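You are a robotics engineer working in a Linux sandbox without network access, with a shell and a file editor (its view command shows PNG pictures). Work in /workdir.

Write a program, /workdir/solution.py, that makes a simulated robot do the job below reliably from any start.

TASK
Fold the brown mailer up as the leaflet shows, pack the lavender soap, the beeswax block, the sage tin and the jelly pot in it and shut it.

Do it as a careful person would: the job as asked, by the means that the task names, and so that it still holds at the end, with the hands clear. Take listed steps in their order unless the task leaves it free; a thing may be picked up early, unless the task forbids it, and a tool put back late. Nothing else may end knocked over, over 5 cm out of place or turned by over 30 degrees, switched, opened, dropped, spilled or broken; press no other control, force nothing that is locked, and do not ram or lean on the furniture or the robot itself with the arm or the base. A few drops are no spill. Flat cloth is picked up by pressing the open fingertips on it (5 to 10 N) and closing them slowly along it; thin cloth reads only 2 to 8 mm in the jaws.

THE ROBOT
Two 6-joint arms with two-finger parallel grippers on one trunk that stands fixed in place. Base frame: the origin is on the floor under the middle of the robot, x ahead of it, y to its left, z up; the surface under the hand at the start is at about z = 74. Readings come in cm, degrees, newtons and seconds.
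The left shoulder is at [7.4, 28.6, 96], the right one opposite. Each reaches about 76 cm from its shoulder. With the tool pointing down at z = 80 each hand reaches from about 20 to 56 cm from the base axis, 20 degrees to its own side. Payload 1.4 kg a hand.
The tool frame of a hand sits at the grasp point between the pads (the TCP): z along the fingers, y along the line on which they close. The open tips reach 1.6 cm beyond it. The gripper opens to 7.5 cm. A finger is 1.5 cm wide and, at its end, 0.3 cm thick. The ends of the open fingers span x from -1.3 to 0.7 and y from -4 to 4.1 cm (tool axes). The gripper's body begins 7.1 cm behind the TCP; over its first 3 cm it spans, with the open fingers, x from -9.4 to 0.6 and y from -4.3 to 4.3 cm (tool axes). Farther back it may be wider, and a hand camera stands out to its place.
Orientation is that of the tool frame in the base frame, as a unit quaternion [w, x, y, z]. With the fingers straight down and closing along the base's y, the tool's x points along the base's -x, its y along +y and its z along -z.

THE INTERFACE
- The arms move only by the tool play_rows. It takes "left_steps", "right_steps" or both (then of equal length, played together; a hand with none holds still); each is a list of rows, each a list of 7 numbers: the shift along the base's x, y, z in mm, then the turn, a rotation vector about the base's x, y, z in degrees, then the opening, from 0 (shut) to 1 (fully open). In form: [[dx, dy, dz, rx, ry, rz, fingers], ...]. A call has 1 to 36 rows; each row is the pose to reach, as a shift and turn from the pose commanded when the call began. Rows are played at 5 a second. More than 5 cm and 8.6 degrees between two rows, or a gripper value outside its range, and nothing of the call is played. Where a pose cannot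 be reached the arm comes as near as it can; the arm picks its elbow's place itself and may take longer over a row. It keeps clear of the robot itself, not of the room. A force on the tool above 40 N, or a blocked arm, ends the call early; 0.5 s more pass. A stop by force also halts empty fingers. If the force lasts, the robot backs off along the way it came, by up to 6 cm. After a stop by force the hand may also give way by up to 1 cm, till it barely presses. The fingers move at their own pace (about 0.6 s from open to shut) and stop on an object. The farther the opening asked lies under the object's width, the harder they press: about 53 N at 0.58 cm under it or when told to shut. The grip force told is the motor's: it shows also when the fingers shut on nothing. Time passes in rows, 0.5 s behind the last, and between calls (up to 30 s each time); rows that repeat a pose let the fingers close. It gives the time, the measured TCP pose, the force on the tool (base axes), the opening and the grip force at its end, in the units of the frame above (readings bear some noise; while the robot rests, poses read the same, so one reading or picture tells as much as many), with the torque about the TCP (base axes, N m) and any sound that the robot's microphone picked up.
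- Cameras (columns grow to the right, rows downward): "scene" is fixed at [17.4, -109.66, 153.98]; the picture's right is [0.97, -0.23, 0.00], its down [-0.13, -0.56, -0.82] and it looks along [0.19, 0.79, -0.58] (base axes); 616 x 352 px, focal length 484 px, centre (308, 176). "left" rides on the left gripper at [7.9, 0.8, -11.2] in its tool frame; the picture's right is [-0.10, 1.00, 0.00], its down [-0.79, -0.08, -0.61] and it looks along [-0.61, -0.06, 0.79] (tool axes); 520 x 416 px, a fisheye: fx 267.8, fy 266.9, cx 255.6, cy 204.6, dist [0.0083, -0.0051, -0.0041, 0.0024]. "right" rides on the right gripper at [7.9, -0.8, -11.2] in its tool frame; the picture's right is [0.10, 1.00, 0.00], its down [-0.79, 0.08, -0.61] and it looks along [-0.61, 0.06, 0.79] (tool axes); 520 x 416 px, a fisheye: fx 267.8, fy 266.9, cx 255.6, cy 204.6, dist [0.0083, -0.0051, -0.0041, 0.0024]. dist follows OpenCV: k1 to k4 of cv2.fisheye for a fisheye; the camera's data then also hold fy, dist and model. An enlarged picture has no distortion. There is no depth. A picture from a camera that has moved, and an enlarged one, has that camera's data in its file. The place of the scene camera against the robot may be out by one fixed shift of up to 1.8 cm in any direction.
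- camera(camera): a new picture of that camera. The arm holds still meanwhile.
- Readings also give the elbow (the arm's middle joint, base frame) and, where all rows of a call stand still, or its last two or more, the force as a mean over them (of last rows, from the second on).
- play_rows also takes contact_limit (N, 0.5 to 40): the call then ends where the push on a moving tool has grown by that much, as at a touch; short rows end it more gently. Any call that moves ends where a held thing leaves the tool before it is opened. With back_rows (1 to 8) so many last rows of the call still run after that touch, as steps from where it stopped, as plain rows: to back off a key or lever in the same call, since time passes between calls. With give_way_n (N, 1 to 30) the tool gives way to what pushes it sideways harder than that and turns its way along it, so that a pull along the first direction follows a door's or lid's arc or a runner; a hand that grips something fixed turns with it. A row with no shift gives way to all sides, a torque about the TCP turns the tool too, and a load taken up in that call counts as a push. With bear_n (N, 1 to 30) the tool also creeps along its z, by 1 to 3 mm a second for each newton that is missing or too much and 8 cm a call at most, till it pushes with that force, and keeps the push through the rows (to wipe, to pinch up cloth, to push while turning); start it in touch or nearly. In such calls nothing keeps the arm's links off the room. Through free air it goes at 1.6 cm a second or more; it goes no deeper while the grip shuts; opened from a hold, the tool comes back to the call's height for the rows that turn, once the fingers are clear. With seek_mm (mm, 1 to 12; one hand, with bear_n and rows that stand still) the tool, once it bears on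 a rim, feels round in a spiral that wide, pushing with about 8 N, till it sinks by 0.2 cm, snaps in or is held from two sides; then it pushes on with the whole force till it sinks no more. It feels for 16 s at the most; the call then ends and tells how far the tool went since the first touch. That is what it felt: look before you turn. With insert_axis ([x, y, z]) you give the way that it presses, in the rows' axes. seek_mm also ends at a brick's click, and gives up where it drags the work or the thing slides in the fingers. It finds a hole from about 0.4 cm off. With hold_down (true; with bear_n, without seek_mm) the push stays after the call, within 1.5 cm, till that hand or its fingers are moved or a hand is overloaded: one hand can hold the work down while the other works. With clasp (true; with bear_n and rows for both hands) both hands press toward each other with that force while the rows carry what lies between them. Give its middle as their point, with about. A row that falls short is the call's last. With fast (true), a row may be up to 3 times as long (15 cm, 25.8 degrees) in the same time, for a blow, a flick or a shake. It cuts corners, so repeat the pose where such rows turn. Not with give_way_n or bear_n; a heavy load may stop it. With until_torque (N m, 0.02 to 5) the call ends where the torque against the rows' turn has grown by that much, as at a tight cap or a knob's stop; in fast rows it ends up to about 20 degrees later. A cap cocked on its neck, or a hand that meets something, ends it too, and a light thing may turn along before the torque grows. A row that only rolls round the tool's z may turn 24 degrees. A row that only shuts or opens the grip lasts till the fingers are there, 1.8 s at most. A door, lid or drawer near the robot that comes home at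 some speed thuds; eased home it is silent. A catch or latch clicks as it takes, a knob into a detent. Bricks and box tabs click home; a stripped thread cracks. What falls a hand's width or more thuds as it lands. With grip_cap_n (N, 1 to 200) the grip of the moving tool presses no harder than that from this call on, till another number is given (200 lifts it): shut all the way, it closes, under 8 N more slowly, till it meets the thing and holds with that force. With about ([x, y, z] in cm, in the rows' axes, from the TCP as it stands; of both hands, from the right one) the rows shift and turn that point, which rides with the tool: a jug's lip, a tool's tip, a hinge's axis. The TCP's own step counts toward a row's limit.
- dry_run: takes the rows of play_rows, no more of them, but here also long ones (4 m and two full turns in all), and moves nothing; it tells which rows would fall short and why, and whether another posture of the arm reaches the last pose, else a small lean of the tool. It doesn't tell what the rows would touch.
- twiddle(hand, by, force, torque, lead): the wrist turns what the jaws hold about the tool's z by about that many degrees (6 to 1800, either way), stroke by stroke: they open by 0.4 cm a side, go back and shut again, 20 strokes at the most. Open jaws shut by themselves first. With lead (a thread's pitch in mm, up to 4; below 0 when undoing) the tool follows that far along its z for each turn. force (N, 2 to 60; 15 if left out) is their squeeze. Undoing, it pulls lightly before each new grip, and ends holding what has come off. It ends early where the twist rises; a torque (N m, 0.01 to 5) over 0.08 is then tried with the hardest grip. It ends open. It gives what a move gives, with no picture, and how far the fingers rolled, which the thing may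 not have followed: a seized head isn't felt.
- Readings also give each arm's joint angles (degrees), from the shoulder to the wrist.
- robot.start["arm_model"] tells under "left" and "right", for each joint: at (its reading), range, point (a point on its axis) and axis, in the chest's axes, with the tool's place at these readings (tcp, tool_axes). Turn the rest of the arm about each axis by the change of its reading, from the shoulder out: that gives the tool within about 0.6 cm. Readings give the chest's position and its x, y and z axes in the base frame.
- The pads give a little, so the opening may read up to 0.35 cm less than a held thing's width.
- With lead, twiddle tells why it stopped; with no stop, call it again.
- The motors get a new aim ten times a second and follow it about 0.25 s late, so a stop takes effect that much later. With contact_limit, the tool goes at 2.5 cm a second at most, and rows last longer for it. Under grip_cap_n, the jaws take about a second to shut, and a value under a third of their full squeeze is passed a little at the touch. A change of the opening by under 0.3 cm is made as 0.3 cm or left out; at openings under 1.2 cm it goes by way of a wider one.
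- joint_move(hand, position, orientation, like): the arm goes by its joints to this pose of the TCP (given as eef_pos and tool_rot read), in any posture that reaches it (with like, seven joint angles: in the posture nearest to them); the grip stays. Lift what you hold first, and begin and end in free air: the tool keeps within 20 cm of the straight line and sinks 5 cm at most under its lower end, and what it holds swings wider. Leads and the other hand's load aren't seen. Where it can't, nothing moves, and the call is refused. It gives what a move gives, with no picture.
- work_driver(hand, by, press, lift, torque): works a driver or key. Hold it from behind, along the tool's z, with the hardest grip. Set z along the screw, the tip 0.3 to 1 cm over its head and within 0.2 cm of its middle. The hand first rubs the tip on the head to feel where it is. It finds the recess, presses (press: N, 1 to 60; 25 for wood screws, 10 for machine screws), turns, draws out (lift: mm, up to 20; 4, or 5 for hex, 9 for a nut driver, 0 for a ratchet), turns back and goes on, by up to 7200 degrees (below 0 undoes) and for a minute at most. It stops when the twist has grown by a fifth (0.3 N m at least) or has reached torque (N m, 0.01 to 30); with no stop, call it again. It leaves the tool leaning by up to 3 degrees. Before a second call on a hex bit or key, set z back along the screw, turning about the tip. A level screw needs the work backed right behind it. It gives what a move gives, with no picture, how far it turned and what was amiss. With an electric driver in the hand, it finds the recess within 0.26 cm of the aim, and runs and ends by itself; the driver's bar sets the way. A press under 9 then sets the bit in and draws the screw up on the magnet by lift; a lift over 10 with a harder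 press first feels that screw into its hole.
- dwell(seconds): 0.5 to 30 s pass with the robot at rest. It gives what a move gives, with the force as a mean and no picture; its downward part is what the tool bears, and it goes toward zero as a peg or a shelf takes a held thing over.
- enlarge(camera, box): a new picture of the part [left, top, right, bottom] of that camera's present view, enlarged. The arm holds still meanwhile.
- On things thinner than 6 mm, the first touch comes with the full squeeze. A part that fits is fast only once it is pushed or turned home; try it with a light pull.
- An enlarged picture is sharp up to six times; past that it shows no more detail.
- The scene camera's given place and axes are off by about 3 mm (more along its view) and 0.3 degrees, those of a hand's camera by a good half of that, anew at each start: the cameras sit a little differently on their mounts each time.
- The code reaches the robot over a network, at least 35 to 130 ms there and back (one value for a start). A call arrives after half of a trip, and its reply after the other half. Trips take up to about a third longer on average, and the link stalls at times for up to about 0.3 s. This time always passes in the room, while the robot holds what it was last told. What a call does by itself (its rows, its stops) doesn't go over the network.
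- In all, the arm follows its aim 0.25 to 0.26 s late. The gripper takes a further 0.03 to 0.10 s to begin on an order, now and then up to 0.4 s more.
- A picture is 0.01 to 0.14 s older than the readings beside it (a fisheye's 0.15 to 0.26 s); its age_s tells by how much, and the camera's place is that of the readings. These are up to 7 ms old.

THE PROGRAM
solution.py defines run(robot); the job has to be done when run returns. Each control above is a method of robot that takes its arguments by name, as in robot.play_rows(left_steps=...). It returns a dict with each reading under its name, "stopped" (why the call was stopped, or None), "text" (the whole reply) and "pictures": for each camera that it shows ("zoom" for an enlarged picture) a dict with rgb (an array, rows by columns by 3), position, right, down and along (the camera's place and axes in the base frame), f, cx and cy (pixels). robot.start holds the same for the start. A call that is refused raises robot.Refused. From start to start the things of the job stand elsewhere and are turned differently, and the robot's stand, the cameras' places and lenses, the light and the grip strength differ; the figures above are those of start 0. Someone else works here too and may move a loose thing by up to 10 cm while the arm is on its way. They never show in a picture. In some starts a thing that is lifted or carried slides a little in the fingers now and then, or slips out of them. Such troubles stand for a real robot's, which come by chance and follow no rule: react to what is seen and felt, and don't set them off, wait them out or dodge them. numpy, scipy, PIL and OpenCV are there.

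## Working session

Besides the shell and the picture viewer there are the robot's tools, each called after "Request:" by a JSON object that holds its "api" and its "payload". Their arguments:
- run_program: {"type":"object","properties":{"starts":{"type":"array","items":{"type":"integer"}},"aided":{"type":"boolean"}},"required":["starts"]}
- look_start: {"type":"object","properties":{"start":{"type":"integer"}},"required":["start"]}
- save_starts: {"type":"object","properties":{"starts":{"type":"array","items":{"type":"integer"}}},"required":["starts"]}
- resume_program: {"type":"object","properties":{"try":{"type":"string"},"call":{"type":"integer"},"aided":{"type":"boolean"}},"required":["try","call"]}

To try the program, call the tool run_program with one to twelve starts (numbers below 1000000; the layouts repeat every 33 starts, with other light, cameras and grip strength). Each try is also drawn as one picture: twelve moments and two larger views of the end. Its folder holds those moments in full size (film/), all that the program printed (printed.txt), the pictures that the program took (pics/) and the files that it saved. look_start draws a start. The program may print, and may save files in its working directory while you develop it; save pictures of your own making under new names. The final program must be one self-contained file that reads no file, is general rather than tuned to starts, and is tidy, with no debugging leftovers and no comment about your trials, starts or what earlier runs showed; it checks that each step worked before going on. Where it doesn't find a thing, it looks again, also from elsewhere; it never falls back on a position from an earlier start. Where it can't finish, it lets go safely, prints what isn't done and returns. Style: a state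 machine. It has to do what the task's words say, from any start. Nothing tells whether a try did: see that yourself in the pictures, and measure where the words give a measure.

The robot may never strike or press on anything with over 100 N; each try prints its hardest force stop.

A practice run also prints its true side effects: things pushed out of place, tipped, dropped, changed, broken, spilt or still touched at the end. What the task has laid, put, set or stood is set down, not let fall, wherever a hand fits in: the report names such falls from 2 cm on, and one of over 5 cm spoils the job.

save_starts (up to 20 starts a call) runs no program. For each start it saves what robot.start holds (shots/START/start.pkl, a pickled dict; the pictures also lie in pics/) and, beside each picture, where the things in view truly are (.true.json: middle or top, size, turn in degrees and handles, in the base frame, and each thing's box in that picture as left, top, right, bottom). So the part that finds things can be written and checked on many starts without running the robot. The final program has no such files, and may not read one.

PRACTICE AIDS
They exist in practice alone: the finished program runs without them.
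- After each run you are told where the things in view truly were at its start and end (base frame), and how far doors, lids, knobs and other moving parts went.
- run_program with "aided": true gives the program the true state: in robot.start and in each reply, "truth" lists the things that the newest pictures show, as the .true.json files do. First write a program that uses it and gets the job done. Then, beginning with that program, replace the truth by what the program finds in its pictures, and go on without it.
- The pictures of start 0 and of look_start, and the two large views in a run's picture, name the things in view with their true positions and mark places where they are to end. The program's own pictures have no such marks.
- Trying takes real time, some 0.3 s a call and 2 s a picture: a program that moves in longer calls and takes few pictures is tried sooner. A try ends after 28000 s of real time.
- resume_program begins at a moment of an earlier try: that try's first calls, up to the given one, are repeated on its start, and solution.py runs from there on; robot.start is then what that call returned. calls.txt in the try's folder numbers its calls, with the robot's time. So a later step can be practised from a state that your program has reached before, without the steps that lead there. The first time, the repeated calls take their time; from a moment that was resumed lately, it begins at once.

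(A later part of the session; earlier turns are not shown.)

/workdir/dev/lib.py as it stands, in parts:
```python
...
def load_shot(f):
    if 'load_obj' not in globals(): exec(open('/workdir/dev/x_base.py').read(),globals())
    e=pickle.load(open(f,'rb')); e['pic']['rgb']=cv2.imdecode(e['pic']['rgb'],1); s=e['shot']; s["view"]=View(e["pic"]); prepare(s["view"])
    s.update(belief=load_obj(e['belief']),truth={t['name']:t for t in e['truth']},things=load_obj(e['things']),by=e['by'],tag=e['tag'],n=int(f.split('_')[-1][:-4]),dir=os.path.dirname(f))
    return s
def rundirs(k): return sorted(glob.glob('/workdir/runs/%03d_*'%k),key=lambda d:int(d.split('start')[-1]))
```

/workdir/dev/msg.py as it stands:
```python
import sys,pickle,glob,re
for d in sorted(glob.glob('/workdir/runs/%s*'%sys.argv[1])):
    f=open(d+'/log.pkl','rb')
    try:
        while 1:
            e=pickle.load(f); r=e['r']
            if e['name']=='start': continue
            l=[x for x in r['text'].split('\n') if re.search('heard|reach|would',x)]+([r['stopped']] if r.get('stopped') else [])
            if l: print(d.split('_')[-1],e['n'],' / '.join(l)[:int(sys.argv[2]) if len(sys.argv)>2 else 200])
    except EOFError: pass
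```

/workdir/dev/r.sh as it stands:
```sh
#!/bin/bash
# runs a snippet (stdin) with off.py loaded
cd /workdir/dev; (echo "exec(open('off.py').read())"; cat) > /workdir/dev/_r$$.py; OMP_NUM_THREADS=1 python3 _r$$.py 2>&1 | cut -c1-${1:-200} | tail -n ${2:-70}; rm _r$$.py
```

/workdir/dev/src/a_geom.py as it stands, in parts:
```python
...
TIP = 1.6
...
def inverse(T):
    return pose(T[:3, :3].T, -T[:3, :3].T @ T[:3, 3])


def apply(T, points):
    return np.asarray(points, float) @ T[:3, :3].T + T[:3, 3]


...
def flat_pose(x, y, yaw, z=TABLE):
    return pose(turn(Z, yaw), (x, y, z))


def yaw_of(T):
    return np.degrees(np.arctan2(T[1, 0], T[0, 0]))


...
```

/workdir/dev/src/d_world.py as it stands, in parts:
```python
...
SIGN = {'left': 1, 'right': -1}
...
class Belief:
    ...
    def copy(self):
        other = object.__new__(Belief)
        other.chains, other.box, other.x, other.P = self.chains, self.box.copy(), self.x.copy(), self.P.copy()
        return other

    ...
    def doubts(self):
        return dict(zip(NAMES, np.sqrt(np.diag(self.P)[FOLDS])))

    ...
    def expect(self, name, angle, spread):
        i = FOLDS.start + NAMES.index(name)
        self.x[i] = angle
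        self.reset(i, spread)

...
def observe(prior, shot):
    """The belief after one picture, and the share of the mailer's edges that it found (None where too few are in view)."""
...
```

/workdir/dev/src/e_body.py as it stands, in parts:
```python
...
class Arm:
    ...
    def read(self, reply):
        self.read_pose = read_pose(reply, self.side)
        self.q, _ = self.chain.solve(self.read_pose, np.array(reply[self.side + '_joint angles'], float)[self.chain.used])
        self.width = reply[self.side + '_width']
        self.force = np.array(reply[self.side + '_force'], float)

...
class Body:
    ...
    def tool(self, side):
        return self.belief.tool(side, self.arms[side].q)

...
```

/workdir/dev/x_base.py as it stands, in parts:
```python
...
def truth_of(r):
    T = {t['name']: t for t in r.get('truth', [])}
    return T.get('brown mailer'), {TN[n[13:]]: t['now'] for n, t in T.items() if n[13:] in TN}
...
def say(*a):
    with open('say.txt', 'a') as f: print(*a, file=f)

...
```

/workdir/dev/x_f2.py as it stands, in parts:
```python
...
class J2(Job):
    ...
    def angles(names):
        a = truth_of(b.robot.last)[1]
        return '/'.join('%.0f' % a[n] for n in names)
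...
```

```bash
cd /workdir/dev; cat src/d_world.py; cat off.py | head -60; cat b.sh s.sh
```

```text
# ---------------------------------------------------------------- what the robot believes

SIDES = ('left', 'right')
SIGN = {'left': 1, 'right': -1}
OTHER = {'left': 'right', 'right': 'left'}
OFFSET_SPREAD = np.array([0.6, 1.5, 2.5, 3.5, 2.0, 2.5])
PLAY_SPREAD = np.array([0.15, 0.3, 0.4, 0.55, 0.4, 0.75])
JOINT_FRICTION = np.array([0.3, 1.2, 0.8, 0.75, 0.8, 0.8])
JOINT_LAG = np.array([0, 0, 0, 0.45, 0.45, 0.45])
JOINT_STIFFNESS = np.array([80.0, 80, 80, 10, 10, 10])
FOUND, SURE = 0.4, 0.58
AT_REST = {name: (-60 if 'ear' in name else -25, 120) for name in NAMES}
BOX, FOLDS = slice(36, 42), slice(42, 42 + len(NAMES))


def read_pose(reply, side):
    w, x, y, z = reply[side + '_tool_rot']
    return pose(Rot.from_quat([x, y, z, w]).as_matrix(), reply[side + '_eef_pos'])


class Belief:
    """Kalman estimate of each arm's errors (joint offsets, foot, tool, play in the
    gears), of the mailer's pose and of its fold angles."""

    def __init__(self, chains):
        self.chains = chains
        self.box = flat_pose(38, 0, 0)
        self.x = np.zeros(FOLDS.stop)
        arm = np.r_[OFFSET_SPREAD, [1.2] * 3, [0.3] * 3, PLAY_SPREAD]
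        self.P = np.diag(np.r_[arm, arm, 20, 20, 0.02, 0.001, 0.001, 1.0, [0.2] * len(NAMES)] ** 2)
        for side in SIDES:
            q, _ = chains[side].solve(pose(turn(Z, -30 * SIGN[side]) @ np.diag([-1.0, 1, -1]), (35, 12 * SIGN[side], 85)))
            J = self.arm_jacobian(side, q, self.tool(side, q)[:3, 3])[:3]
            self.P = np.linalg.inv(np.linalg.inv(self.P) + J.T @ J / 0.6 ** 2)

    def copy(self):
        other = object.__new__(Belief)
        other.chains, other.box, other.x, other.P = self.chains, self.box.copy(), self.x.copy(), self.P.copy()
        return other

    def errors(self, side):
        x = self.x[18 * SIDES.index(side):]
        return x[:6] + x[12:18], x[6:9], x[9:12]

    def tool(self, side, q):
        """Where the tool truly is at these joint readings."""
        joints, foot, tip = self.errors(side)
        return pose(p=foot) @ self.chains[side].forward(q + joints)[0] @ pose(p=tip)

    def joints_for(self, side, T, near):
        """The joint readings at which the tool is at a pose, or as nearly as it can be."""
        joints, foot, tip = self.errors(side)
        chain, goal = self.chains[side], pose(p=-foot) @ T @ pose(p=-tip)
        q, room = chain.solve(goal, None if near is None else near + joints)
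        if room <= -90 or chain.room(q - joints) < 2.5:
            q = chain.nearest(goal, q if near is None else near + joints, chain.range + joints[:, None] + (2.5, -2.5))
        return q - joints

    def postures(self, side, poses):
        """Joint readings for many poses at once, and how far (degrees) they stay from their ends."""
        joints, foot, tip = self.errors(side)
        chain = self.chains[side]
        Q, near = chain.postures(pose(p=-foot) @ poses @ pose(p=-tip))
        return Q - joints, np.where(near, chain.room(Q - joints), -90.0)

    def arm_jacobian(self, side, q, point):
        """Shift and turn (base axes) of a point on the hand for each entry of the state."""
        joints, foot, _ = self.errors(side)
        T, points, axes = self.chains[side].forward(q + joints)
        J, k = np.zeros((6, len(self.x))), 18 * SIDES.index(side)
        J[:, k:k + 6] = J[:, k + 12:k + 18] = np.vstack([np.cross(axes, point - foot - points).T, axes.T]) * np.pi / 180
        J[:3, k + 6:k + 9] = np.eye(3)
        J[:3, k + 9:k + 12] = T[:3, :3]
        return J

    def camera(self, side, q, mount):
        """A hand camera's pose in the mailer's frame, and how it changes with the state."""
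        C = self.tool(side, q) @ mount
        J = self.arm_jacobian(side, q, C[:3, 3])
        axes = self.box[:3, :3]
        J[:3, 36:39] = -axes
        J[:3, 39:42] = -np.cross(axes.T, C[:3, 3] - self.box[:3, 3]).T
        J[3:, 39:42] = -axes
        return inverse(self.box) @ C, np.vstack([C[:3, :3].T @ J[:3], C[:3, :3].T @ J[3:]])

    def shifted(self, dx):
        other = self.copy()
        other.x = self.x + dx
        other.x[BOX] = 0
        other.box = self.box @ twist(dx[BOX])
        return other

    def measured(self, row, miss, spread):
        gain = self.P @ row / (row @ self.P @ row + spread ** 2)
        other = self.shifted(gain * miss)
        other.P = self.P - np.outer(gain, row @ self.P)
        return other

    @property
    def angles(self):
        return dict(zip(NAMES, self.x[FOLDS]))

    @property
    def doubts(self):
        return dict(zip(NAMES, np.sqrt(np.diag(self.P)[FOLDS])))

    def reset(self, i, spread):
        self.P[i, :] = self.P[:, i] = 0
        self.P[i, i] = spread ** 2

    def expect(self, name, angle, spread):
        i = FOLDS.start + NAMES.index(name)
        self.x[i] = angle
        self.reset(i, spread)

    def loosen(self, names, spread):
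        for name in names:
            self.expect(name, self.angles[name], max(spread, self.doubts[name]))

    def forget_place(self, shift, degrees):
        for i, spread in ((36, shift), (37, shift), (41, np.radians(degrees))):
            self.reset(i, spread)

    def nudged(self, shift, degrees):
        """The mailer may have slid by about this much."""
        for i, spread in ((36, shift), (37, shift), (41, np.radians(degrees))):
            self.P[i, i] += spread ** 2

    def joints_moved(self, side, travel):
        """The play in a joint is taken up anew as it moves."""
        k = 18 * SIDES.index(side) + 12
        keep = np.ones(len(self.x))
        keep[k:k + 6] = np.exp(-np.abs(travel) / 6.0)
        self.x *= keep
        self.P = self.P * np.outer(keep, keep)
        self.P[range(k, k + 6), range(k, k + 6)] += (1 - keep[k:k + 6] ** 2) * PLAY_SPREAD ** 2


def refine(prior, dx, shot, panels, reaches):
    """Draws the belief onto the edges of these panels; gives the change, its information and each panel's share of matched edges."""
    view, dx = shot['view'], dx.copy()
    information = total = np.linalg.inv(prior.P)
    matched, seen = np.zeros(len(NAMES)), np.zeros(len(NAMES))
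    for reach in reaches:
        now = prior.shifted(dx)
        camera, by_state = now.camera(shot['side'], shot['q'], shot['mount'])
        edges = visible_edges(view, camera, now.angles)
        edges = subset(edges, panels[edges['panel']] & (edges['outline'] | (reach <= 4)))
        if len(edges['panel']) < 10:
            continue
        s = edge_strength(view, edges, reach)
        k = np.clip(s.argmax(axis=1), 1, 2 * reach - 1)
        n = np.arange(len(k))
        a, b, c = s[n, k - 1], s[n, k], s[n, k + 1]
        miss = k - reach + np.clip(0.5 * (a - c) / np.minimum(a - 2 * b + c, -1e-6), -1, 1)
        trust = trust_in(b) * (a > 0) * (c > 0)
        by_camera, by_angle = edge_slopes(view, camera, now.angles, edges)
        J = by_camera @ by_state
        J[:, FOLDS] = by_angle
        step = np.zeros(len(dx))
        for scale in (reach, reach / 2, reach / 4):
            w = trust / (1 + ((miss - J @ step) / max(scale, 0.8)) ** 2) ** 2 / np.where(edges['outline'], 4, 16)
            total = information + J.T @ (w[:, None] * J)
            step = np.linalg.solve(total, J.T @ (w * miss) - information @ dx)
        dx += step
        matched = np.bincount(edges['panel'], trust * (np.abs(miss - J @ step) < 1.8), len(NAMES))
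        seen = np.bincount(edges['panel'], s[:, reach] > 0, len(NAMES))
    return dx, total, matched, seen


def support(view, camera, angles):
    """For each fold, how many of the edges that tell its angle the picture bears out, and how many it should."""
    edges = visible_edges(view, camera, angles)
    s = edge_strength(view, edges, 2)
    telling = np.minimum(np.abs(edge_slopes(view, camera, angles, edges)[1]) / 0.4, 1) ** 2 * (s.min(axis=1, initial=1) > 0)[:, None]
    return trust_in(s.max(axis=1, initial=0)) @ telling, telling.sum(axis=0)


def misjudged(belief, shot):
    """The raised folds for which a picture clearly shows another angle than is believed."""
    camera, angles, better = belief.camera(shot['side'], shot['q'], shot['mount'])[0], belief.angles, {}
    for k in np.flatnonzero(ANCESTORS @ np.abs(belief.x[FOLDS]) > 5):
        def borne_out(angle):
            found, due = support(shot['view'], camera, {**angles, **better, NAMES[k]: angle})
            return found[k] - 0.55 * due[k]
        now = borne_out(angles[NAMES[k]])
        if now < -1:
            best = max(np.unique(np.clip(angles[NAMES[k]] + np.arange(-44, 45, 2), *AT_REST[NAMES[k]])), key=borne_out)
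            if borne_out(best) > max(5, now + 10):
                better[NAMES[k]] = best
    return better


def observe(prior, shot):
    """The belief after one picture, and the share of the mailer's edges that it found (None where too few are in view)."""
    result, share = fitted(prior, shot)
    better = misjudged(result, shot)
    if better and share is not None:
        prior = prior.copy()
        for name, angle in better.items():
            prior.expect(name, angle, 4)
        result, share = max((result, share), fitted(prior, shot), key=lambda fit: fit[1] or 0)
    return result, share


def fitted(prior, shot):
    view = shot['view']
    doubtful = np.sqrt(np.diag(prior.P)[FOLDS]) > 2.6
    sure = ~(ANCESTORS & doubtful).any(axis=1)
    dx = np.zeros(len(prior.x))
    camera, J = prior.camera(shot['side'], shot['q'], shot['mount'])
    edges = visible_edges(view, camera, prior.angles)
    edges = subset(edges, edges['outline'] & sure[edges['panel']])
    if len(edges['panel']) >= 15:
        S = J @ prior.P @ J.T
        by_camera, _ = edge_slopes(view, camera, prior.angles, edges)
        if np.median(dots(by_camera @ S, by_camera)) > 4.0 ** 2:
            dx = prior.P @ J.T @ np.linalg.solve(S + np.diag([1e-4] * 3 + [1e-6] * 3), best_camera_shift(view, edges, S))
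        dx = refine(prior, dx, shot, sure, (8, 5, 3))[0]
    now = prior.shifted(dx)
    camera, angles = now.camera(shot['side'], shot['q'], shot['mount'])[0], now.angles
    for k in np.flatnonzero(doubtful):
        name, mean, doubt = NAMES[k], prior.angles[NAMES[k]], prior.doubts[NAMES[k]]
        offsets = np.arange(0, 2.7 * doubt if doubt < 30 else 150, 1.5 if ANCESTORS[:, k].sum() > 3 else 3.0)
        offsets = np.unique(np.clip(mean + np.r_[offsets, -offsets], *AT_REST[name])) - mean
        angles[name] = mean + max(offsets, key=lambda d: agreement(view, camera, {**angles, name: mean + d}) - 0.7 * min(d ** 2 / doubt ** 2, 7))
        dx[FOLDS.start + k] = angles[name] - mean
    panels = np.ones(len(NAMES), bool)
    for reaches in ((4, 3), (3, 3)):
        dx, total, matched, seen = refine(prior, dx, shot, panels, reaches)
        if reaches[0] == 4:
            share = matched.sum() / seen.sum() if seen.sum() >= 25 else None
            for k in np.flatnonzero(doubtful):
                if matched @ ANCESTORS[:, k] < 4 + 0.3 * seen @ ANCESTORS[:, k]:
                    panels &= ~ANCESTORS[:, k]
                    dx[FOLDS.start + k] = 0
    result = prior.shifted(dx)
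    result.P = np.linalg.inv(total)
    return result, share
from lib import *
import base64,zlib,time
for f in ('x_base.py','x_t.py'): exec(open(f).read())
np.set_printoptions(precision=1,suppress=True,linewidth=200)
VERBOSE=[False]
def say(*a):
    if VERBOSE[0]: print(*a)
def offline(k,tag,cls=None):
    d,n,last=pickle.load(open(rundir(k)+'/state_%s.pkl'%tag,'rb')); b=object.__new__(cls or Hands); b.__dict__.update({k: load_obj(v) for k, v in d.items()})
    if not hasattr(b,'cloud'): b.cloud=np.array([[200.,0,0]]); b.holder=None; b.most=dict.fromkeys(NAMES,0.); b.keep=.66
    return b
def explain(b,c,**kw):
    for st,i in zip(c.stations,c.picks):
        Q,room=b.belief.postures(c.side,b.belief.box@st.poses[i:i+1]); C,r=arm_balls(b.belief,c.side,Q,st.grip); need=room_needed(st.grip,len(r))
        f=np.minimum(cKDTree(b.mailer(st.folds,st.spare)).query(C[0])[0]-.14,C[0,:,2]-TABLE)-r; k=np.argmin(np.where(need>0,f/np.maximum(need,.01),99))
        br=b.arms[c.side].braced(Q,b.belief.box[:3,:3]@st.push); C2=np.concatenate([C,arm_balls(b.belief,c.side,br,st.grip)[0]],1); r2=np.r_[r,r]
        print('   ',*['%s %d'%(a,x) for a,x in st.folds.items() if abs(x-b.belief.angles[a])>3],describe(st.poses[i]),'q',Q[0].round().astype(int),'room %d'%room[0],'free %.1f/%.1f at'%(f[k],need[k]),apply(inverse(b.belief.box),C[0,k]),'plate %.1f'%room_to_plate(C2,r2)[0],'arm %.1f'%room_between(C2,r2,kw['others'])[0] if 'others' in kw else '','dis %.1f cost %.1f'%(st.dislike[i],b.awkwardness(c.side,st,wanted=np.arange(len(st.poses))==i,**kw)[i]))
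def table(b,c,labels,**kw):
    C=np.array([b.awkwardness(c.side,st,**kw) for st in c.stations]).T
    R=np.array([b.belief.postures(c.side,b.belief.box@st.poses)[1] for st in c.stations]).T
    for l,row,r in zip(labels,C,R):
        if np.isfinite(row).sum()>=len(row)//2-1: print(l,' '.join('%5.1f'%x if np.isfinite(x) else ('  j%2d'%min(-q,99) if q<=3 else '  hit') for x,q in zip(row,r)))
class Fake:
    def __init__(s,i): s.start=load_start(i); s.n=0; s.last=s.start
def fresh(i,cls=None):
    b=(cls or Hands)(Fake(i)); T=start_truth(i); b.belief.box=true_box(T); b.things=make_things()
    for g in b.things:
        t=T.get(g.name)
        if t: g.pose=flat_pose(*t['centre'][:2],t['yaw'])
    return b
def load(run,tag):
    d,n,last=pickle.load(open(glob.glob('/workdir/runs/%s/state_%s.pkl'%(run,tag))[0],'rb')); b=object.__new__(Job); b.__dict__.update({k: load_obj(v) for k, v in d.items()}); return b
def free(b):
    for g in b.things: g.pose=None
    b.far_end=b.mailer()[:,0].max(); b.mind()
#!/bin/bash
# brief of the newest (or given) run: b.sh [run] [tail]
n=${1:-$(ls /workdir/runs | sed "s/_.*//" | sort -n | tail -1)}; n=$(printf %03d $((10#$n)))
for d in $(ls -d /workdir/runs/${n}_* | sort -V); do echo "== ${d##*/}"; cat $d/brief.txt 2>/dev/null | tail -n ${2:-60} | cut -c1-260; grep -A12 Traceback $d/printed.txt | tail -n 6; done
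#!/bin/bash
# detailed trace: s.sh run start from to
awk -v a=$3 -v b=$4 '{ if (match($0,/#[0-9]+/)) n=substr($0,RSTART+1,RLENGTH-1)+0; if (n>=a && n<=b && $1!="STATE") print }' /workdir/runs/$(printf %03d $((10#$1)))_start$2/say.txt | cut -c1-${5:-200} | head -70
```

```bash
cd /workdir/dev; ./b.sh 088 200 | awk '/^==|start/ || /scoop|haul|front/' | cut -c1-230 | head -90
```

```text
== 088_start1
#127 front_wall haul scoop_front:l !! #180 Tro the mailer is not where it was @ inspect<gauge | BOX 49.0 22.1 -24 boxerr[-5.3 -21.6 20.8] front 20(b56) TIN [57.3 46.4 75.2] err[0.6 -2.3 0.]
#191 front_wall haul scoop_front:l !! #236 Tro the right hand slid off the mailer @ check_hold<shove<dev_shove<scoop_front | BOX 46.5 6.1 -9 boxerr[-2.8 -5.7 7.3] front 22(b45) back 162(b86) lid -35(b8) beR -78(b-3)
#249 front_wall haul haul !! #273 Tro the mailer is not where it was @ watch<haul<keep_on_bench | BOX 49.3 1.4 -18 boxerr[-5.8 -1.4 18.] back 97(b85) lid -13(b3) wL 1(b11) beR -44(b-3) wR 7(b20)
== 088_start3
#140 back_wall bend:back haul | BOX 36.7 2.5 -15
#178 front_wall haul scoop_front:l | BOX 44.6 1.0 -6 front 58(b53) back 74
#229 front_wall haul bend:front | BOX 41.9 0.6 -6 front 96 feL -39(b-35) feR -39
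#270 ears bend:feL | front 83 feL 91
#356 side_walls bend:front | front 92 tuck 0(b11)
== 088_start5
#166 front_wall haul scoop_front:l | BOX 44.6 0.4 -8 front 59 back 75
#216 front_wall haul bend:front | BOX 42.1 0.7 -5 front 89 feL -14(b-9) feR -14
#253 ears bend:feL | front 77 feL 90
#344 side_walls bend:front | front 89
== 088_start10
#129 front_wall haul scoop_front:l | BOX 45.3 0.2 -10 back 82(b75) lid -1(b9) wR 1(b10)
#176 front_wall haul scoop_front:l | BOX 44.1 0.1 -7 front 71 back 76
#225 front_wall haul bend:front | BOX 41.6 0.3 -2 front 87 feL -9 feR -9
#264 ears bend:feL | front 74 feL 91
#355 side_walls bend:front | front 87
== 088_start11
#144 front_wall haul scoop_front:r | BOX 45.6 0.0 9 back 76
#195 front_wall haul scoop_front:r | BOX 43.6 0.7 7 front 44 back 71
#247 front_wall haul bend:front | BOX 41.1 0.8 -1 front 88 feL -13 feR -13
#286 ears bend:feL | front 77 feL 91
#374 side_walls bend:front | front 89
== 088_start12
#124 back_wall bend:back haul | BOX 33.9 0.4 14
#167 front_wall haul scoop_front:r | BOX 45.1 0.4 5 front 15 back 75
#220 front_wall scoop_front:r | front 63
#254 front_wall haul bend:front | BOX 42.1 -0.3 2 front 87 feL -10(b-6) feR -10
#289 ears bend:feL | front 77 feL 92
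#380 side_walls bend:front | front 88
== 088_start13
#241 front_wall haul scoop_front:l | BOX 43.3 -0.2 -8 front 17 back 74
#287 front_wall scoop_front:l | BOX 41.1 0.1 -7 front 45 back 60 lid 19(b4)
#321 front_wall bend:front | front 88 back 65(b61) lid 19(b4) feL -13 feR -13(b-6)
#341 ears bend:feR | front 81 lid 19(b4) feR 92 wR 5(b16)
#437 side_walls bend:front | front 89 back 70(b82) lid 19(b4) wR 5(b-4)
== 088_start17
#207 front_wall haul scoop_front:l | BOX 44.8 -1.1 -7 front 46 back 71
#257 front_wall haul bend:front | BOX 42.7 -0.2 -6 front 87 feL -11 feR -11
#294 ears bend:feR | front 76 feR 90
#392 side_walls bend:front | front 88
== 088_start21
== 088_start23
#191 front_wall haul scoop_front:l | BOX 43.8 0.0 -8 front 18 back 75
#244 front_wall haul scoop_front:l | front 64
#290 front_wall haul bend:front | BOX 40.5 -0.1 1 front 88 feL -13 feR -13(b-8)
#329 ears bend:feL | front 77 feL 89
#416 side_walls bend:front | front 89
#555 wings haul turn_wing:l | BOX 39.9 -0.8 -1 back 90 oL 90(b96) feL 90(b84) wL 69 tR 94(b89) feR 90(b97)
```

```bash
cd /workdir/dev; ./s.sh 088 23 205 243 170 | grep -v plan; echo; ./s.sh 088 5 183 215 170 | grep -v plan
```

```text
   #205 look r 0.84 [43.1 -0.4] 0.3 
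   #208 look r 0.88 [43.  -0.3] 0.4 back 84~1(83)
   #212 look l 0.92 [42.9 -0.3] 0.5 
#213 scoop_front<front_wall l[-12.4 6. 3.7] lag[0.1 -0.2 0.1] F[-1 -1 1] w7.5 | 
   #219 look r 0.71 [42.9 -0.1] 0.5 
#220 twist<seize<drape_fron r[6.6 -10.7 10.8] lag[0.2 -0. 0.3] F[1 0 0] w3.1 | 
#224 grip<seize<drape_front r[6.7 -10.7 11.1] lag[0.1 -0. -0.] F[1 -1 0] w0.2 | 
#225 drape_front<scoop_fron r[8. -10.6 18.] lag[0.1 -0.1 0.7] F[2 1 -2] w0.2 | BOX 42.6 -0.4 0 t8 lid 6 back 70
#226 drape_front<scoop_fron l[-6.7 6.1 3.9] lag[0.1 -0.2 0.1] F[-1 2 2] w7.5 | 
#228 drape_front<scoop_fron r[7.9 -10.6 11.] lag[0.2 -0.1 -0.1] F[-1 0 2] w0.2 | BOX 42.9 -0.3 -1 t12 back 90
#229 grip<release<drape_fro r[7.9 -10.6 11.] lag[0.2 -0.1 -0.1] F[-1 -1 2] w2.0 | back 86
#230 reach_for<release<drap r[8.8 -19.5 15.9] lag[-0.3 0. -0.3] F[-3 2 1] w2.0 | back 80
#233 scoop_front<front_wall r[1.2 -3.5 1.4] lag[-0.4 -0.3 -0.9] F[-1 0 4] w0.0 | BOX 43.2 -0.2 -4 t9 front 3
#234 scoop_front<front_wall r[1.3 -3.4 0.4] lag[-0.5 -0.4 0.1] F[-1 2 12] w0.0 | BOX 43.7 0.0 -7 t0 front 12 back 75
#235 bear_down<scoop_front r[0.7 -3.6 -0.3] lag[0.6 0.2 0.7] F[0 0 29] w0.0 | 
   #236 look l 0.11 [42.9 -0.1] 0.5 front 45~12(12) back 84~7(75) wingR 1~7(0)
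   #236 look l 0.09 [42.9 -0.1] 0.5 front 45~35(12) back 84~35(75) lid 6~6(7) wingR 1~35(0)
#237 scoop_front l[-2.1 6.7 5.2] lag[-0.5 -0.4 0.] F[-1 1 2] w2.4 | front 18
#239 scoop_front l[-5.5 5.4 8.2] lag[-2.7 0.9 -3.2] F[1 1 0] w2.4 | 
#240 reach_for<scoop_front l[-10.5 6.6 8.1] lag[-0.3 -0.3 -0.2] F[1 -2 -1] w2.4 | 
#241 let_go<scoop_front r[0.5 -3.7 2.2] lag[-0.1 0.1 0.4] F[1 0 -2] w0.0 | 
   #242 look l 0.16 [42.9 -0.1] 0.5 front 56~12(18) back 84~35(75) lid 6~6(7) wingR 1~35(0)
   #242 look l 0.69 [44.1  0.3] -7.7 front 17~1(18) back 76~3(75) lid 4~5(7) wingR 1~35(0)

   #183 look r 0.92 [43.9  0.3] -3.6 back 87~1(85)
   #188 look l 0.91 [43.7  0.3] -3.3 
#189 scoop_front<front_wall l[-12.4 5.8 3.8] lag[0.2 -0.1 0.1] F[0 1 1] w7.5 | 
   #194 look r 0.89 [43.8  0.3] -3.3 
#195 twist<seize<drape_fron r[6.4 -10.8 11.2] lag[0.1 0. -0.1] F[0 -1 0] w3.1 | 
#196 grip<seize<drape_front r[6.6 -10.8 11.2] lag[-0. 0. -0.] F[0 0 3] w0.2 | wingR 0
#197 drape_front<scoop_fron r[8.6 -11. 17.6] lag[-0.1 0.2 0.3] F[-3 1 -1] w0.2 | BOX 44.1 0.3 -3 t8 lid 6 back 70
#198 drape_front<scoop_fron l[-6.9 6.1 3.7] lag[0.4 -0.4 0.4] F[-2 2 2] w7.5 | BOX 44.2 0.3 -5 t8
#201 drape_front<scoop_fron r[8.8 -11. 11.3] lag[-0.4 0.2 -0.4] F[0 -1 2] w0.2 | BOX 44.6 0.7 -4 t12
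#202 grip<release<drape_fro r[8.8 -11. 11.1] lag[-0.3 0.2 -0.2] F[0 0 1] w2.0 | 
#203 reach_for<release<drap r[9.2 -19.7 15.7] lag[-0.1 0. -0.2] F[-3 2 0] w2.0 | BOX 44.4 0.3 -6 t12 back 80
#205 scoop_front<front_wall r[0.9 -3.6 1.4] lag[-0.1 -0.2 -0.9] F[0 0 5] w0.0 | BOX 44.5 0.3 -7 t10 front 5
#206 scoop_front<front_wall r[0.9 -3.8 0.6] lag[-0.1 -0. -0.] F[-2 0 14] w0.0 | BOX 44.6 0.4 -8 t3 front 16 back 78
#207 bear_down<scoop_front r[0.6 -4.1 -0.1] lag[0.3 0.4 0.7] F[0 1 28] w0.0 | BOX 44.6 0.4 -8 t0 front 23 back 75
   #208 look l 0.12 [43.8  0.3] -3.3 front 45~12(23) back 87~7(75) wingR -1~7(0)
   #208 look l 0.15 [43.8  0.3] -3.3 front 45~35(23) back 87~35(75) lid 6~6(7) wingR -1~35(0)
#209 scoop_front l[-2.9 6.7 4.7] lag[0.3 -0.4 0.5] F[-6 2 4] w2.5 | front 103
#211 scoop_front l[-5.3 5.3 8.6] lag[-3. 0.9 -3.6] F[2 -1 0] w2.4 | front 59
#212 reach_for<scoop_front l[-10.5 6.5 8.2] lag[-0.3 -0.2 -0.3] F[1 -1 -1] w2.4 | 
#213 let_go<scoop_front r[0.1 -4.3 2.3] lag[0.2 0.1 0.3] F[0 0 -1] w0.0 | 
   #214 look l 0.54 [44.3  0. ] -7.5 front 56~12(59) back 74~3(75) lid 5~4(7) wingR -1~35(0)
```

```bash
cd /workdir/dev; ./s.sh 088 1 150 175 170 | grep -v plan; echo; ./s.sh 088 13 290 320 170 | grep -v plan; cat sh.py; grep -n "def load_shots" -A14 lib.py x_base.py | head -40
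```

```text
   #153 look r 0.95 [43.7  0.5] -3.2 
#154 twist<seize<drape_fron r[5.6 -10.8 10.9] lag[0.1 -0. -0.1] F[-1 0 2] w3.1 | 
#155 grip<seize<drape_front r[5.7 -10.8 10.9] lag[-0. -0. -0.2] F[-1 -1 1] w0.2 | 
#156 drape_front<scoop_fron r[8. -11. 17.1] lag[-0.2 0.2 0.3] F[-4 -1 0] w0.2 | BOX 44.8 0.6 -4 t8 lid 7 back 70
#157 drape_front<scoop_fron l[-6.8 6.1 3.8] lag[0.3 -0.3 0.3] F[-1 1 1] w7.5 | 
#160 drape_front<scoop_fron r[7.9 -11. 11.] lag[-0.2 0.2 -0.2] F[0 0 2] w0.2 | BOX 45.1 0.9 -5 t11
#161 grip<release<drape_fro r[7.9 -11. 10.9] lag[-0.2 0.2 -0.1] F[1 0 0] w2.0 | 
#162 reach_for<release<drap r[7.2 -19.1 16.1] lag[-0. 0.2 0.6] F[0 0 -1] w2.0 | BOX 45.0 0.6 -7 t11 back 82
#163 TRAVEL right True BOX 43.1 11.0 8 t16 wingR 17 lid 13 back 128
#167 scoop_front<front_wall r[1. -3.7 1.6] lag[-0.2 -0.1 -1.1] F[0 -1 5] w0.0 | BOX 43.3 11.3 8 t11 topR 2 front 6 back 133
#168 scoop_front<front_wall r[0.9 -3.8 0.4] lag[-0.1 0. 0.1] F[-1 -1 14] w0.0 | BOX 43.6 11.0 7 t17 topR 11 outerR 3 front 8 innerR 3
#169 bear_down<scoop_front r[0.2 -4.3 -0.5] lag[0.6 0.5 0.9] F[1 0 28] w0.0 | topR 13 innerR 1 backearR -6 lid 11
   #170 look l 0.1 [43.7  0.5] -3.2 front 45~12(9) back 87~7(135) topR 0~0(13) wingR 7~7(15)
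   #170 look l 0.14 [43.7  0.5] -3.2 front 45~35(9) back 87~35(135) lid 8~6(11) backearL -9~6(?) topR 0~0(13) wingR 7~35(15)
#171 scoop_front l[-4.8 8.5 2.6] lag[2.2 -2.2 2.6] F[-7 3 0] w2.5 | BOX 44.4 11.6 4 t12 topR 7 front 42 outerR 5 wingR 12
#173 scoop_front l[-6.4 6.7 6.6] lag[-1.9 -0.4 -1.6] F[1 0 -3] w2.5 | BOX 44.5 10.9 4 t23 front 37 topR 15 outerR 8 backearR -10 wingR 16 back 138
#174 reach_for<scoop_front l[-10.5 6.6 8.3] lag[-0.3 -0.3 -0.3] F[1 -2 -1] w2.4 | BOX 44.5 11.9 4 t0 topR 2 outerR 0 backearR -2 wingR 13 front 21 back 127
#175 let_go<scoop_front r[0. -4. 1.9] lag[0.1 0. 0.4] F[1 0 -1] w0.0 | BOX 43.3 11.8 -3 t0 back 114

   #290 look l 0.88 [43.5  0.3] -7.7 wingR 6~35(4)
#291 scoop_front<front_wall l[-12.1 5.8 3.9] lag[-0.1 -0. -0.] F[0 -1 2] w7.5 | 
   #296 look r 0.84 [43.6  0.3] -7.5 wingR 6~35(4)
#297 twist<seize<drape_fron r[8. -10.9 10.8] lag[0.2 0. -0.1] F[1 -1 1] w2.9 | 
#300 grip<seize<drape_front r[8.4 -10.8 10.6] lag[-0.2 -0. 0.1] F[2 0 -1] w0.2 | BOX 43.6 0.0 -8 t0
#301 drape_front<scoop_fron r[8.2 -10.9 19.9] lag[0.2 0. 0.7] F[0 0 -2] w0.2 | BOX 42.7 0.0 -11 t5 back 69
#302 drape_front<scoop_fron l[-6.9 5.9 3.7] lag[0.4 -0.2 0.4] F[-2 1 2] w7.5 | 
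#306 drape_front<scoop_fron r[10.5 -10.5 13.2] lag[-0.2 0.1 -0.1] F[-1 -2 2] w0.2 | BOX 42.0 -0.1 -5 t24 wingR 10 lid 53
#307 grip<release<drape_fro r[10.5 -10.5 13.2] lag[-0.2 0. -0.1] F[1 0 0] w2.0 | BOX 41.3 0.0 -6 t14 wingR 5 lid 23 back 63
#308 reach_for<release<drap r[9.9 -18.9 18.1] lag[-0. 0.1 0.5] F[1 0 0] w2.0 | 
#310 scoop_front<front_wall r[1. -3.8 1.3] lag[-0.2 -0. -0.7] F[1 -1 4] w0.0 | 
#311 scoop_front<front_wall r[0.7 -3.9 0.7] lag[0.1 0.1 -0.1] F[0 1 15] w0.0 | BOX 41.2 0.1 -7 t7 front 34
#312 bear_down<scoop_front r[-0. -4.2 -0.3] lag[0.7 0.3 1.] F[2 2 26] w0.0 | BOX 41.2 0.1 -7 t0 back 59 front 46 lid 20
   #313 look l 0.31 [43.6  0.3] -7.5 front 45~12(46) back 76~7(59) lid 4~1(20) wingR 6~35(?)
   #313 look l 0.62 [41.6  0.7] -6.5 front 47~1(46) back 57~1(59) lid 4~1(20) wingR 6~35(?)
#314 scoop_front l[-2.2 6.4 5.2] lag[-0.4 -0.2 -0.] F[-2 1 2] w2.4 | 
#316 scoop_front l[-5.2 5.3 8.6] lag[-3. 0.9 -3.6] F[1 -1 0] w2.4 | 
#317 reach_for<scoop_front l[-10.6 6.4 8.2] lag[-0.2 -0.2 -0.2] F[1 -1 -1] w2.4 | 
#318 let_go<scoop_front r[1.4 -4.2 2.1] lag[0.1 0. 0.5] F[0 0 -2] w0.0 | 
   #319 look l 0.69 [41.3  0.5] -6.6 front 46~1(45) lid 4~1(19) wingR 6~35(5)
# sh.py run_start n n n : overlay of the posterior (green) on shots -> m.png
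from off import *
import sys
ims=[]
for n in sys.argv[2:]:
    s=load_shot('/workdir/runs/%s/shot_%s.pkl'%(sys.argv[1],n)); B,share=observe(s['belief'],s)
    im=show_look(B,s,1.2); cv2.putText(im,'%s %s'%(n,share and round(share,2)),(5,20),0,.7,(255,0,0),2); ims.append(im)
cols=min(3,len(ims)); ims+=[0*ims[0]]*(-len(ims)%cols)
cv2.imwrite('m.png',np.vstack([np.hstack(ims[i:i+cols]) for i in range(0,len(ims),cols)]))
lib.py:45:def load_shots(d):
lib.py-46-    if 'load_obj' not in globals(): exec(open('/workdir/dev/x_base.py').read(),globals())
lib.py-47-    out=[]
lib.py-48-    for f in sorted(glob.glob(d+'/shot_*.pkl'),key=lambda f:int(f.split('_')[-1][:-4])):
lib.py-49-        out.append(load_shot(f))
lib.py-50-    return out
lib.py-51-def load_shot(f):
lib.py-52-    if 'load_obj' not in globals(): exec(open('/workdir/dev/x_base.py').read(),globals())
lib.py-53-    e=pickle.load(open(f,'rb')); e['pic']['rgb']=cv2.imdecode(e['pic']['rgb'],1); s=e['shot']; s["view"]=View(e["pic"]); prepare(s["view"])
lib.py-54-    s.update(belief=load_obj(e['belief']),truth={t['name']:t for t in e['truth']},things=load_obj(e['things']),by=e['by'],tag=e['tag'],n=int(f.split('_')[-1][:-4]),dir=os.path.dirname(f))
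lib.py-55-    return s
lib.py-56-def rundirs(k): return sorted(glob.glob('/workdir/runs/%03d_*'%k),key=lambda d:int(d.split('start')[-1]))
```

```bash
cd /workdir/dev; cat lg.py | head -30; python3 lg.py 088_start13 301 308 right | cut -c1-260; python3 msg.py 088 200 | head -50
```

```text
from lib import *
import sys,re
L=load_log('/workdir/runs/'+sys.argv[1]); a,b=map(int,sys.argv[2:4]); h=sys.argv[4]
for e in L:
    if a<=e['n']<=b and e['name']!='camera':
        r=e['r']; st=e['kw'].get(h+'_steps')
        print(e['n'],e['name'],st and (len(st),np.round(st[-1][:6]).astype(int).tolist()),r.get(h+'_eef_pos'),np.round(r.get(h+'_joint angles',[])).astype(int).tolist(),r.get('stopped') or '',*[l[:200] for l in r['text'].split('\n') if not re.match(r'(left|right)_|time|chest',l)])
301 play_rows (10, [-7, -2, 99, -1, 1, 0]) [49.83, -12.71, 95.0] [9, 31, 0, 81, 47, 41, -56]  right joints allow a turn about the tool's z of: [180.0, -60.0]
302 play_rows None [49.79, -12.8, 94.95] [9, 31, 0, 81, 47, 41, -56]  left joints allow a turn about the tool's z of: [40.0, -200.0]
303 play_rows None [49.79, -12.81, 94.95] [9, 31, 0, 81, 47, 41, -56]  left joints allow a turn about the tool's z of: [40.0, -200.0]
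304 play_rows None [49.79, -12.81, 94.95] [9, 31, 0, 81, 47, 41, -56]  left joints allow a turn about the tool's z of: [40.0, -200.0]
305 play_rows (13, [-2, 0, -122, 0, 2, 0]) [52.05, -12.54, 88.32] [8, 35, 0, 92, 25, 40, -55]  right joints allow a turn about the tool's z of: [180.0, -60.0]
306 joint_move None [52.22, -12.62, 88.39] [8, 35, 0, 92, 25, 40, -55] 
307 play_rows (4, [0, 0, 0, 0, 0, 0]) [52.24, -12.6, 88.41] [8, 35, 0, 92, 25, 40, -55]  right joints allow a turn about the tool's z of: [180.0, -60.0]
308 play_rows (7, [-15, -85, 64, 0, -1, 1]) [50.37, -21.14, 93.02] [-3, 31, 0, 85, 51, 37, -73]  right joints allow a turn about the tool's z of: [200.0, -40.0]
start10 411 heard: click, click
start10 460 heard: click, click
start10 598 right hand out of reach, approached as far as the arm can: row 3 (row 3: the arm would meet the robot's body; short by 1.2 cm and 0.0 degrees)
start10 634 right hand out of reach, approached as far as the arm can: row 3 (row 3: the arm would meet the robot's body; short by 0.4 cm and 0.0 degrees)
start10 809 stopped in row 5 (left hand): the held thing left the tool; the commanded pose is now the measured one
start10 815 left hand out of reach, approached as far as the arm can: row 3 (row 3: the arm would meet the other arm; short by 1.4 cm and 1.0 degrees)
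start11 429 heard: click, click
start11 483 heard: click, click
start11 735 left hand out of reach, approached as far as the arm can: row 3 (row 3: the arm would meet the other arm; short by 1.2 cm and 1.0 degrees)
start12 429 heard: click, click
start12 480 stopped in row 13 (right hand): the force on the tool passed its limit at 40 N (the readings are from after the stop); the commanded pose is now the measured one
start17 445 heard: click, click
start17 495 right hand out of reach, approached as far as the arm can: row 3 (row 3: the arm would meet the robot's body; short by 0.9 cm and 2.0 degrees)
start23 463 heard: click, click
start23 546 heard: click, click
start3 410 heard: click, click
start5 409 heard: click, click
```

```bash
cd /workdir/dev; for s in 3 5 10 11 12 13 17 23; do echo "== $s"; grep -E "^#[0-9]+ (drape_front|reach_for<release<drap|scoop_front|bear_down<scoop)" ../runs/088_start$s/say.txt | sed -E 's/ lag\[[^]]*\]//; s/ F\[[^]]*\] w[0-9.]+//; s/<[a-z_<]*//' | grep -E '\| .+' | head -9 | cut -c1-120; done
```

```text
== 3
#209 drape_front r[8. -11.1 17.6] | BOX 44.0 0.3 -3 t9 lid 7 back 70
#210 drape_front l[-6.8 6. 3.9] | BOX 43.7 0.3 -4 t8 wingR 4
#212 drape_front r[8. -11.1 10.9] | BOX 44.1 0.5 -4 t12
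#214 reach_for r[7.3 -19.2 15.8] | BOX 43.9 0.1 -6 t11 back 81
#216 scoop_front r[0.9 -3.6 1.6] | BOX 44.5 1.0 -5 t8 front 4
#217 scoop_front r[0.8 -3.7 0.5] | BOX 44.5 1.1 -5 t1 front 15 back 74
#220 scoop_front l[-2.9 6.7 4.9] | front 102
#222 scoop_front l[-5.6 5.4 8.1] | front 58
== 5
#197 drape_front r[8.6 -11. 17.6] | BOX 44.1 0.3 -3 t8 lid 6 back 70
#198 drape_front l[-6.9 6.1 3.7] | BOX 44.2 0.3 -5 t8
#201 drape_front r[8.8 -11. 11.3] | BOX 44.6 0.7 -4 t12
#203 reach_for r[9.2 -19.7 15.7] | BOX 44.4 0.3 -6 t12 back 80
#205 scoop_front r[0.9 -3.6 1.4] | BOX 44.5 0.3 -7 t10 front 5
#206 scoop_front r[0.9 -3.8 0.6] | BOX 44.6 0.4 -8 t3 front 16 back 78
#207 bear_down r[0.6 -4.1 -0.1] | BOX 44.6 0.4 -8 t0 front 23 back 75
#209 scoop_front l[-2.9 6.7 4.7] | front 103
#211 scoop_front l[-5.3 5.3 8.6] | front 59
== 10
#156 drape_front r[9. -10.9 17.4] | BOX 45.0 0.3 -5 t9 wingR 1 back 71
#161 reach_for r[9.3 -19.7 15.6] | BOX 45.0 0.2 -8 t9 back 82
#163 scoop_front r[0.9 -3.8 1.4] | BOX 45.2 0.2 -8 t7 front 4
#164 scoop_front r[0.8 -3.8 0.4] | BOX 45.3 0.2 -9 t0 front 13
#167 scoop_front l[-2.2 6.5 5.3] | front 0
#206 drape_front r[8.8 -10.8 19.2] | BOX 44.3 0.2 -4 t7 back 71
#207 drape_front l[-6.7 5.9 4.] | BOX 44.0 0.1 -4 t8 lid -1
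#208 drape_front r[8.7 -10.9 11.1] | BOX 44.2 0.2 -4 t14
#210 reach_for r[9.8 -19.6 15.] | wingR 1 back 81
== 11
#174 drape_front l[8.7 11.2 17.] | BOX 44.3 0.8 3 t8 lid 7 back 70
#175 drape_front r[-7.1 -6.2 3.6] | BOX 44.3 0.7 5 t8 wingL -3
#178 drape_front l[8.8 11.1 10.8] | BOX 44.7 0.3 4 t11
#180 reach_for l[9.3 19.1 16.5] | BOX 44.6 0.7 7 t11 back 81
#182 scoop_front l[1.1 3.6 1.4] | BOX 45.1 0.2 6 t9 front 3
#183 scoop_front l[1.1 3.6 0.3] | BOX 45.6 0.0 9 t0 front 13 back 76
#186 scoop_front r[-2.1 -6.5 5.4] | front 0
#227 drape_front l[7.6 10.9 19.8] | BOX 43.5 0.7 4 t8 wingL -2 back 68
#228 drape_front r[-6.7 -6. 3.9] | BOX 43.7 0.6 4 t11 back 66
== 12
#199 drape_front l[8.2 11.1 18.] | BOX 44.3 0.4 0 t10 lid 6 back 70
#200 drape_front r[-6.9 -6. 3.9] | wingL -1
#203 drape_front l[8.5 11. 10.8] | BOX 45.0 0.0 1 t10 back 90
#205 reach_for l[8.7 19.1 16.3] | BOX 44.8 0.4 3 t10 back 81
#207 scoop_front l[0.9 3.5 1.4] | BOX 44.9 0.4 4 t8 front 4
#208 scoop_front l[0.8 3.6 0.4] | BOX 45.0 0.3 4 t1 front 14 back 76
#237 drape_front l[8.6 10.9 19.9] | BOX 45.6 0.7 5 t12 lid 5 back 64
#239 drape_front l[8.8 10.8 11.] | BOX 45.8 0.6 5 t7 back 84
#243 scoop_front l[0.9 3.7 1.1] | BOX 46.0 0.6 6 t5 front 17 back 81
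== 13
#269 drape_front r[8.4 -11.1 17.5] | BOX 42.8 -0.4 -2 t8 back 70
#270 drape_front l[-6.8 6. 3.9] | BOX 42.5 -0.5 -2 t7 wingR 4
#272 drape_front r[8.4 -11. 11.] | BOX 42.9 -0.1 -2 t11 back 87
#274 reach_for r[8.6 -19.2 16.7] | BOX 42.8 -0.4 -4 t11 back 80
#276 scoop_front r[1. -3.7 1.4] | BOX 43.0 -0.3 -5 t9 front 3
#277 scoop_front r[0.9 -3.7 0.4] | BOX 43.2 -0.2 -7 t1 front 14 back 75
#280 scoop_front l[-2.2 6.8 4.8] | front 17
#301 drape_front r[8.2 -10.9 19.9] | BOX 42.7 0.0 -11 t5 back 69
#306 drape_front r[10.5 -10.5 13.2] | BOX 42.0 -0.1 -5 t24 wingR 10 lid 53
== 17
#238 drape_front r[7.7 -11. 17.3] | BOX 44.2 -1.0 0 t10 lid 11 back 70
#242 drape_front r[7.6 -11.1 10.9] | BOX 44.5 -0.7 -2 t10 wingR 7 back 89
#244 reach_for r[6.2 -19.1 15.9] | BOX 44.4 -1.0 -3 t10 back 82
#246 scoop_front r[0.7 -3.7 1.3] | front 2
#247 scoop_front r[0.6 -3.8 0.4] | BOX 44.4 -0.8 -4 t4 front 15 back 74
#248 bear_down r[0. -4. -0.5] | BOX 44.4 -0.8 -4 t0 front 23 back 71
#250 scoop_front l[-3.1 6.9 4.1] | BOX 44.9 -1.0 -7 t0 front 83
#252 scoop_front l[-5.8 5.7 7.9] | front 46
== 23
#225 drape_front r[8. -10.6 18.] | BOX 42.6 -0.4 0 t8 lid 6 back 70
#228 drape_front r[7.9 -10.6 11.] | BOX 42.9 -0.3 -1 t12 back 90
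#230 reach_for r[8.8 -19.5 15.9] | back 80
#233 scoop_front r[1.2 -3.5 1.4] | BOX 43.2 -0.2 -4 t9 front 3
#234 scoop_front r[1.3 -3.4 0.4] | BOX 43.7 0.0 -7 t0 front 12 back 75
#237 scoop_front l[-2.1 6.7 5.2] | front 18
#271 drape_front r[8.4 -10.8 19.8] | BOX 44.0 0.2 -4 t15 back 61
#273 drape_front r[8.5 -10.8 10.9] | BOX 44.4 0.3 -5 t5 back 81
#279 scoop_front r[0.8 -3.7 0.9] | front 20
```

```bash
cd /workdir/dev; cat > /tmp/t1.py <<'E'
import re
for d in rundirs(88):
    txt=open(d+'/say.txt').read()
    for m in re.finditer(r'#(\d+) bear_down<scoop_front (\w).*\n\s+#(\d+) look',txt):
        n=int(m[3]); s=load_shot(d+'/shot_%d.pkl'%n); B=s['belief'].copy(); sg=SIGN[s['side']]
        mt,a=truth_of({'truth':list(s['truth'].values())})
        B.box=B.box@flat_pose(0.9,0,-4.5*sg,0)
        B.expect('front',18,8); B.expect('back',75,7)
        R,share=observe(B,s)
        P=lambda b:apply(inverse(b),apply(R.tool(s['side'],s['q']),TIP*Z))
        print(d[-7:],n,'share %.2f'%(share or 0),'front %d~%d (%d)'%(R.angles['front'],R.doubts['front'],a['front']),'back %d (%d)'%(R.angles['back'],a['back']),'box',R.box[:2,3],round(yaw_of(R.box)),'true',np.array(mt['centre'][:2]),round(mt['yaw']+90),'tip',P(R.box))
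E
./r.sh < /tmp/t1.py
```

```text
_start1 170 share 0.16 front 18~8 (8) back 75 (135) box [43.5  0.7] -15 true [43.6 11. ] 7 tip [-7.   3.9  4.2]
_start1 235 share 0.31 front 22~1 (21) back 75 (148) box [45.8  1.4] -5 true [46.5  6.1] -9 tip [-8.7  3.7  4.2]
_start3 219 share 0.16 front 18~8 (15) back 75 (73) box [43.3  0.3] -11 true [44.5  1.1] -5 tip [-8.1  4.6  3.2]
_start5 208 share 0.77 front 21~1 (23) back 74 (75) box [44.9  0.1] -8 true [44.6  0.4] -8 tip [-8.4  5.1  3.8]
start10 166 share 0.74 front 12~1 (12) back 78 (81) box [45.   0.3] -9 true [45.3  0.2] -9 tip [-9.   4.9  3.3]
start10 215 share 0.70 front 23~1 (23) back 76 (76) box [43.8  0.3] -7 true [44.1  0.1] -7 tip [-7.5  5.4  2.8]
start11 185 share 0.13 front 18~8 (12) back 75 (75) box [44.   0.2] 10 true [45.6  0. ] 9 tip [-8.  -5.6  3.5]
start11 239 share 0.36 front 27~1 (29) back 75 (70) box [43.9  0. ] 6 true [43.6  0.7] 7 tip [-7.3 -5.1  3.1]
start12 210 share 0.76 front 14~1 (14) back 73 (75) box [44.5 -0.1] 4 true [45.   0.3] 5 tip [-8.9 -5.2  3.2]
start12 246 share 0.76 front 24~1 (26) back 75 (75) box [45.8  0.3] 7 true [46.   0.5] 7 tip [-7.9 -5.6  3.7]
start13 279 share 0.74 front 13~1 (13) back 72 (74) box [43.5  0.2] -7 true [43.2 -0.1] -7 tip [-8.8  4.7  3.1]
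start13 313 share 0.16 front 18~8 (46) back 75 (59) box [43.6 -0.1] -13 true [41.2  0.1] -7 tip [-7.4  5.1  3.6]
start17 249 share 0.84 front 22~1 (22) back 69 (71) box [44.8 -0.3] -3 true [44.4 -0.8] -4 tip [-8.3  4.5  3.9]
start23 236 share 0.39 front 13~4 (12) back 74 (74) box [43.7  0.1] -9 true [43.7  0. ] -7 tip [-8.7  4.4  3.1]
start23 282 share 0.35 front 18~8 (27) back 75 (76) box [44.4  0.2] -12 true [44.5  0.4] -6 tip [-7.6  4.7  3.9]
```

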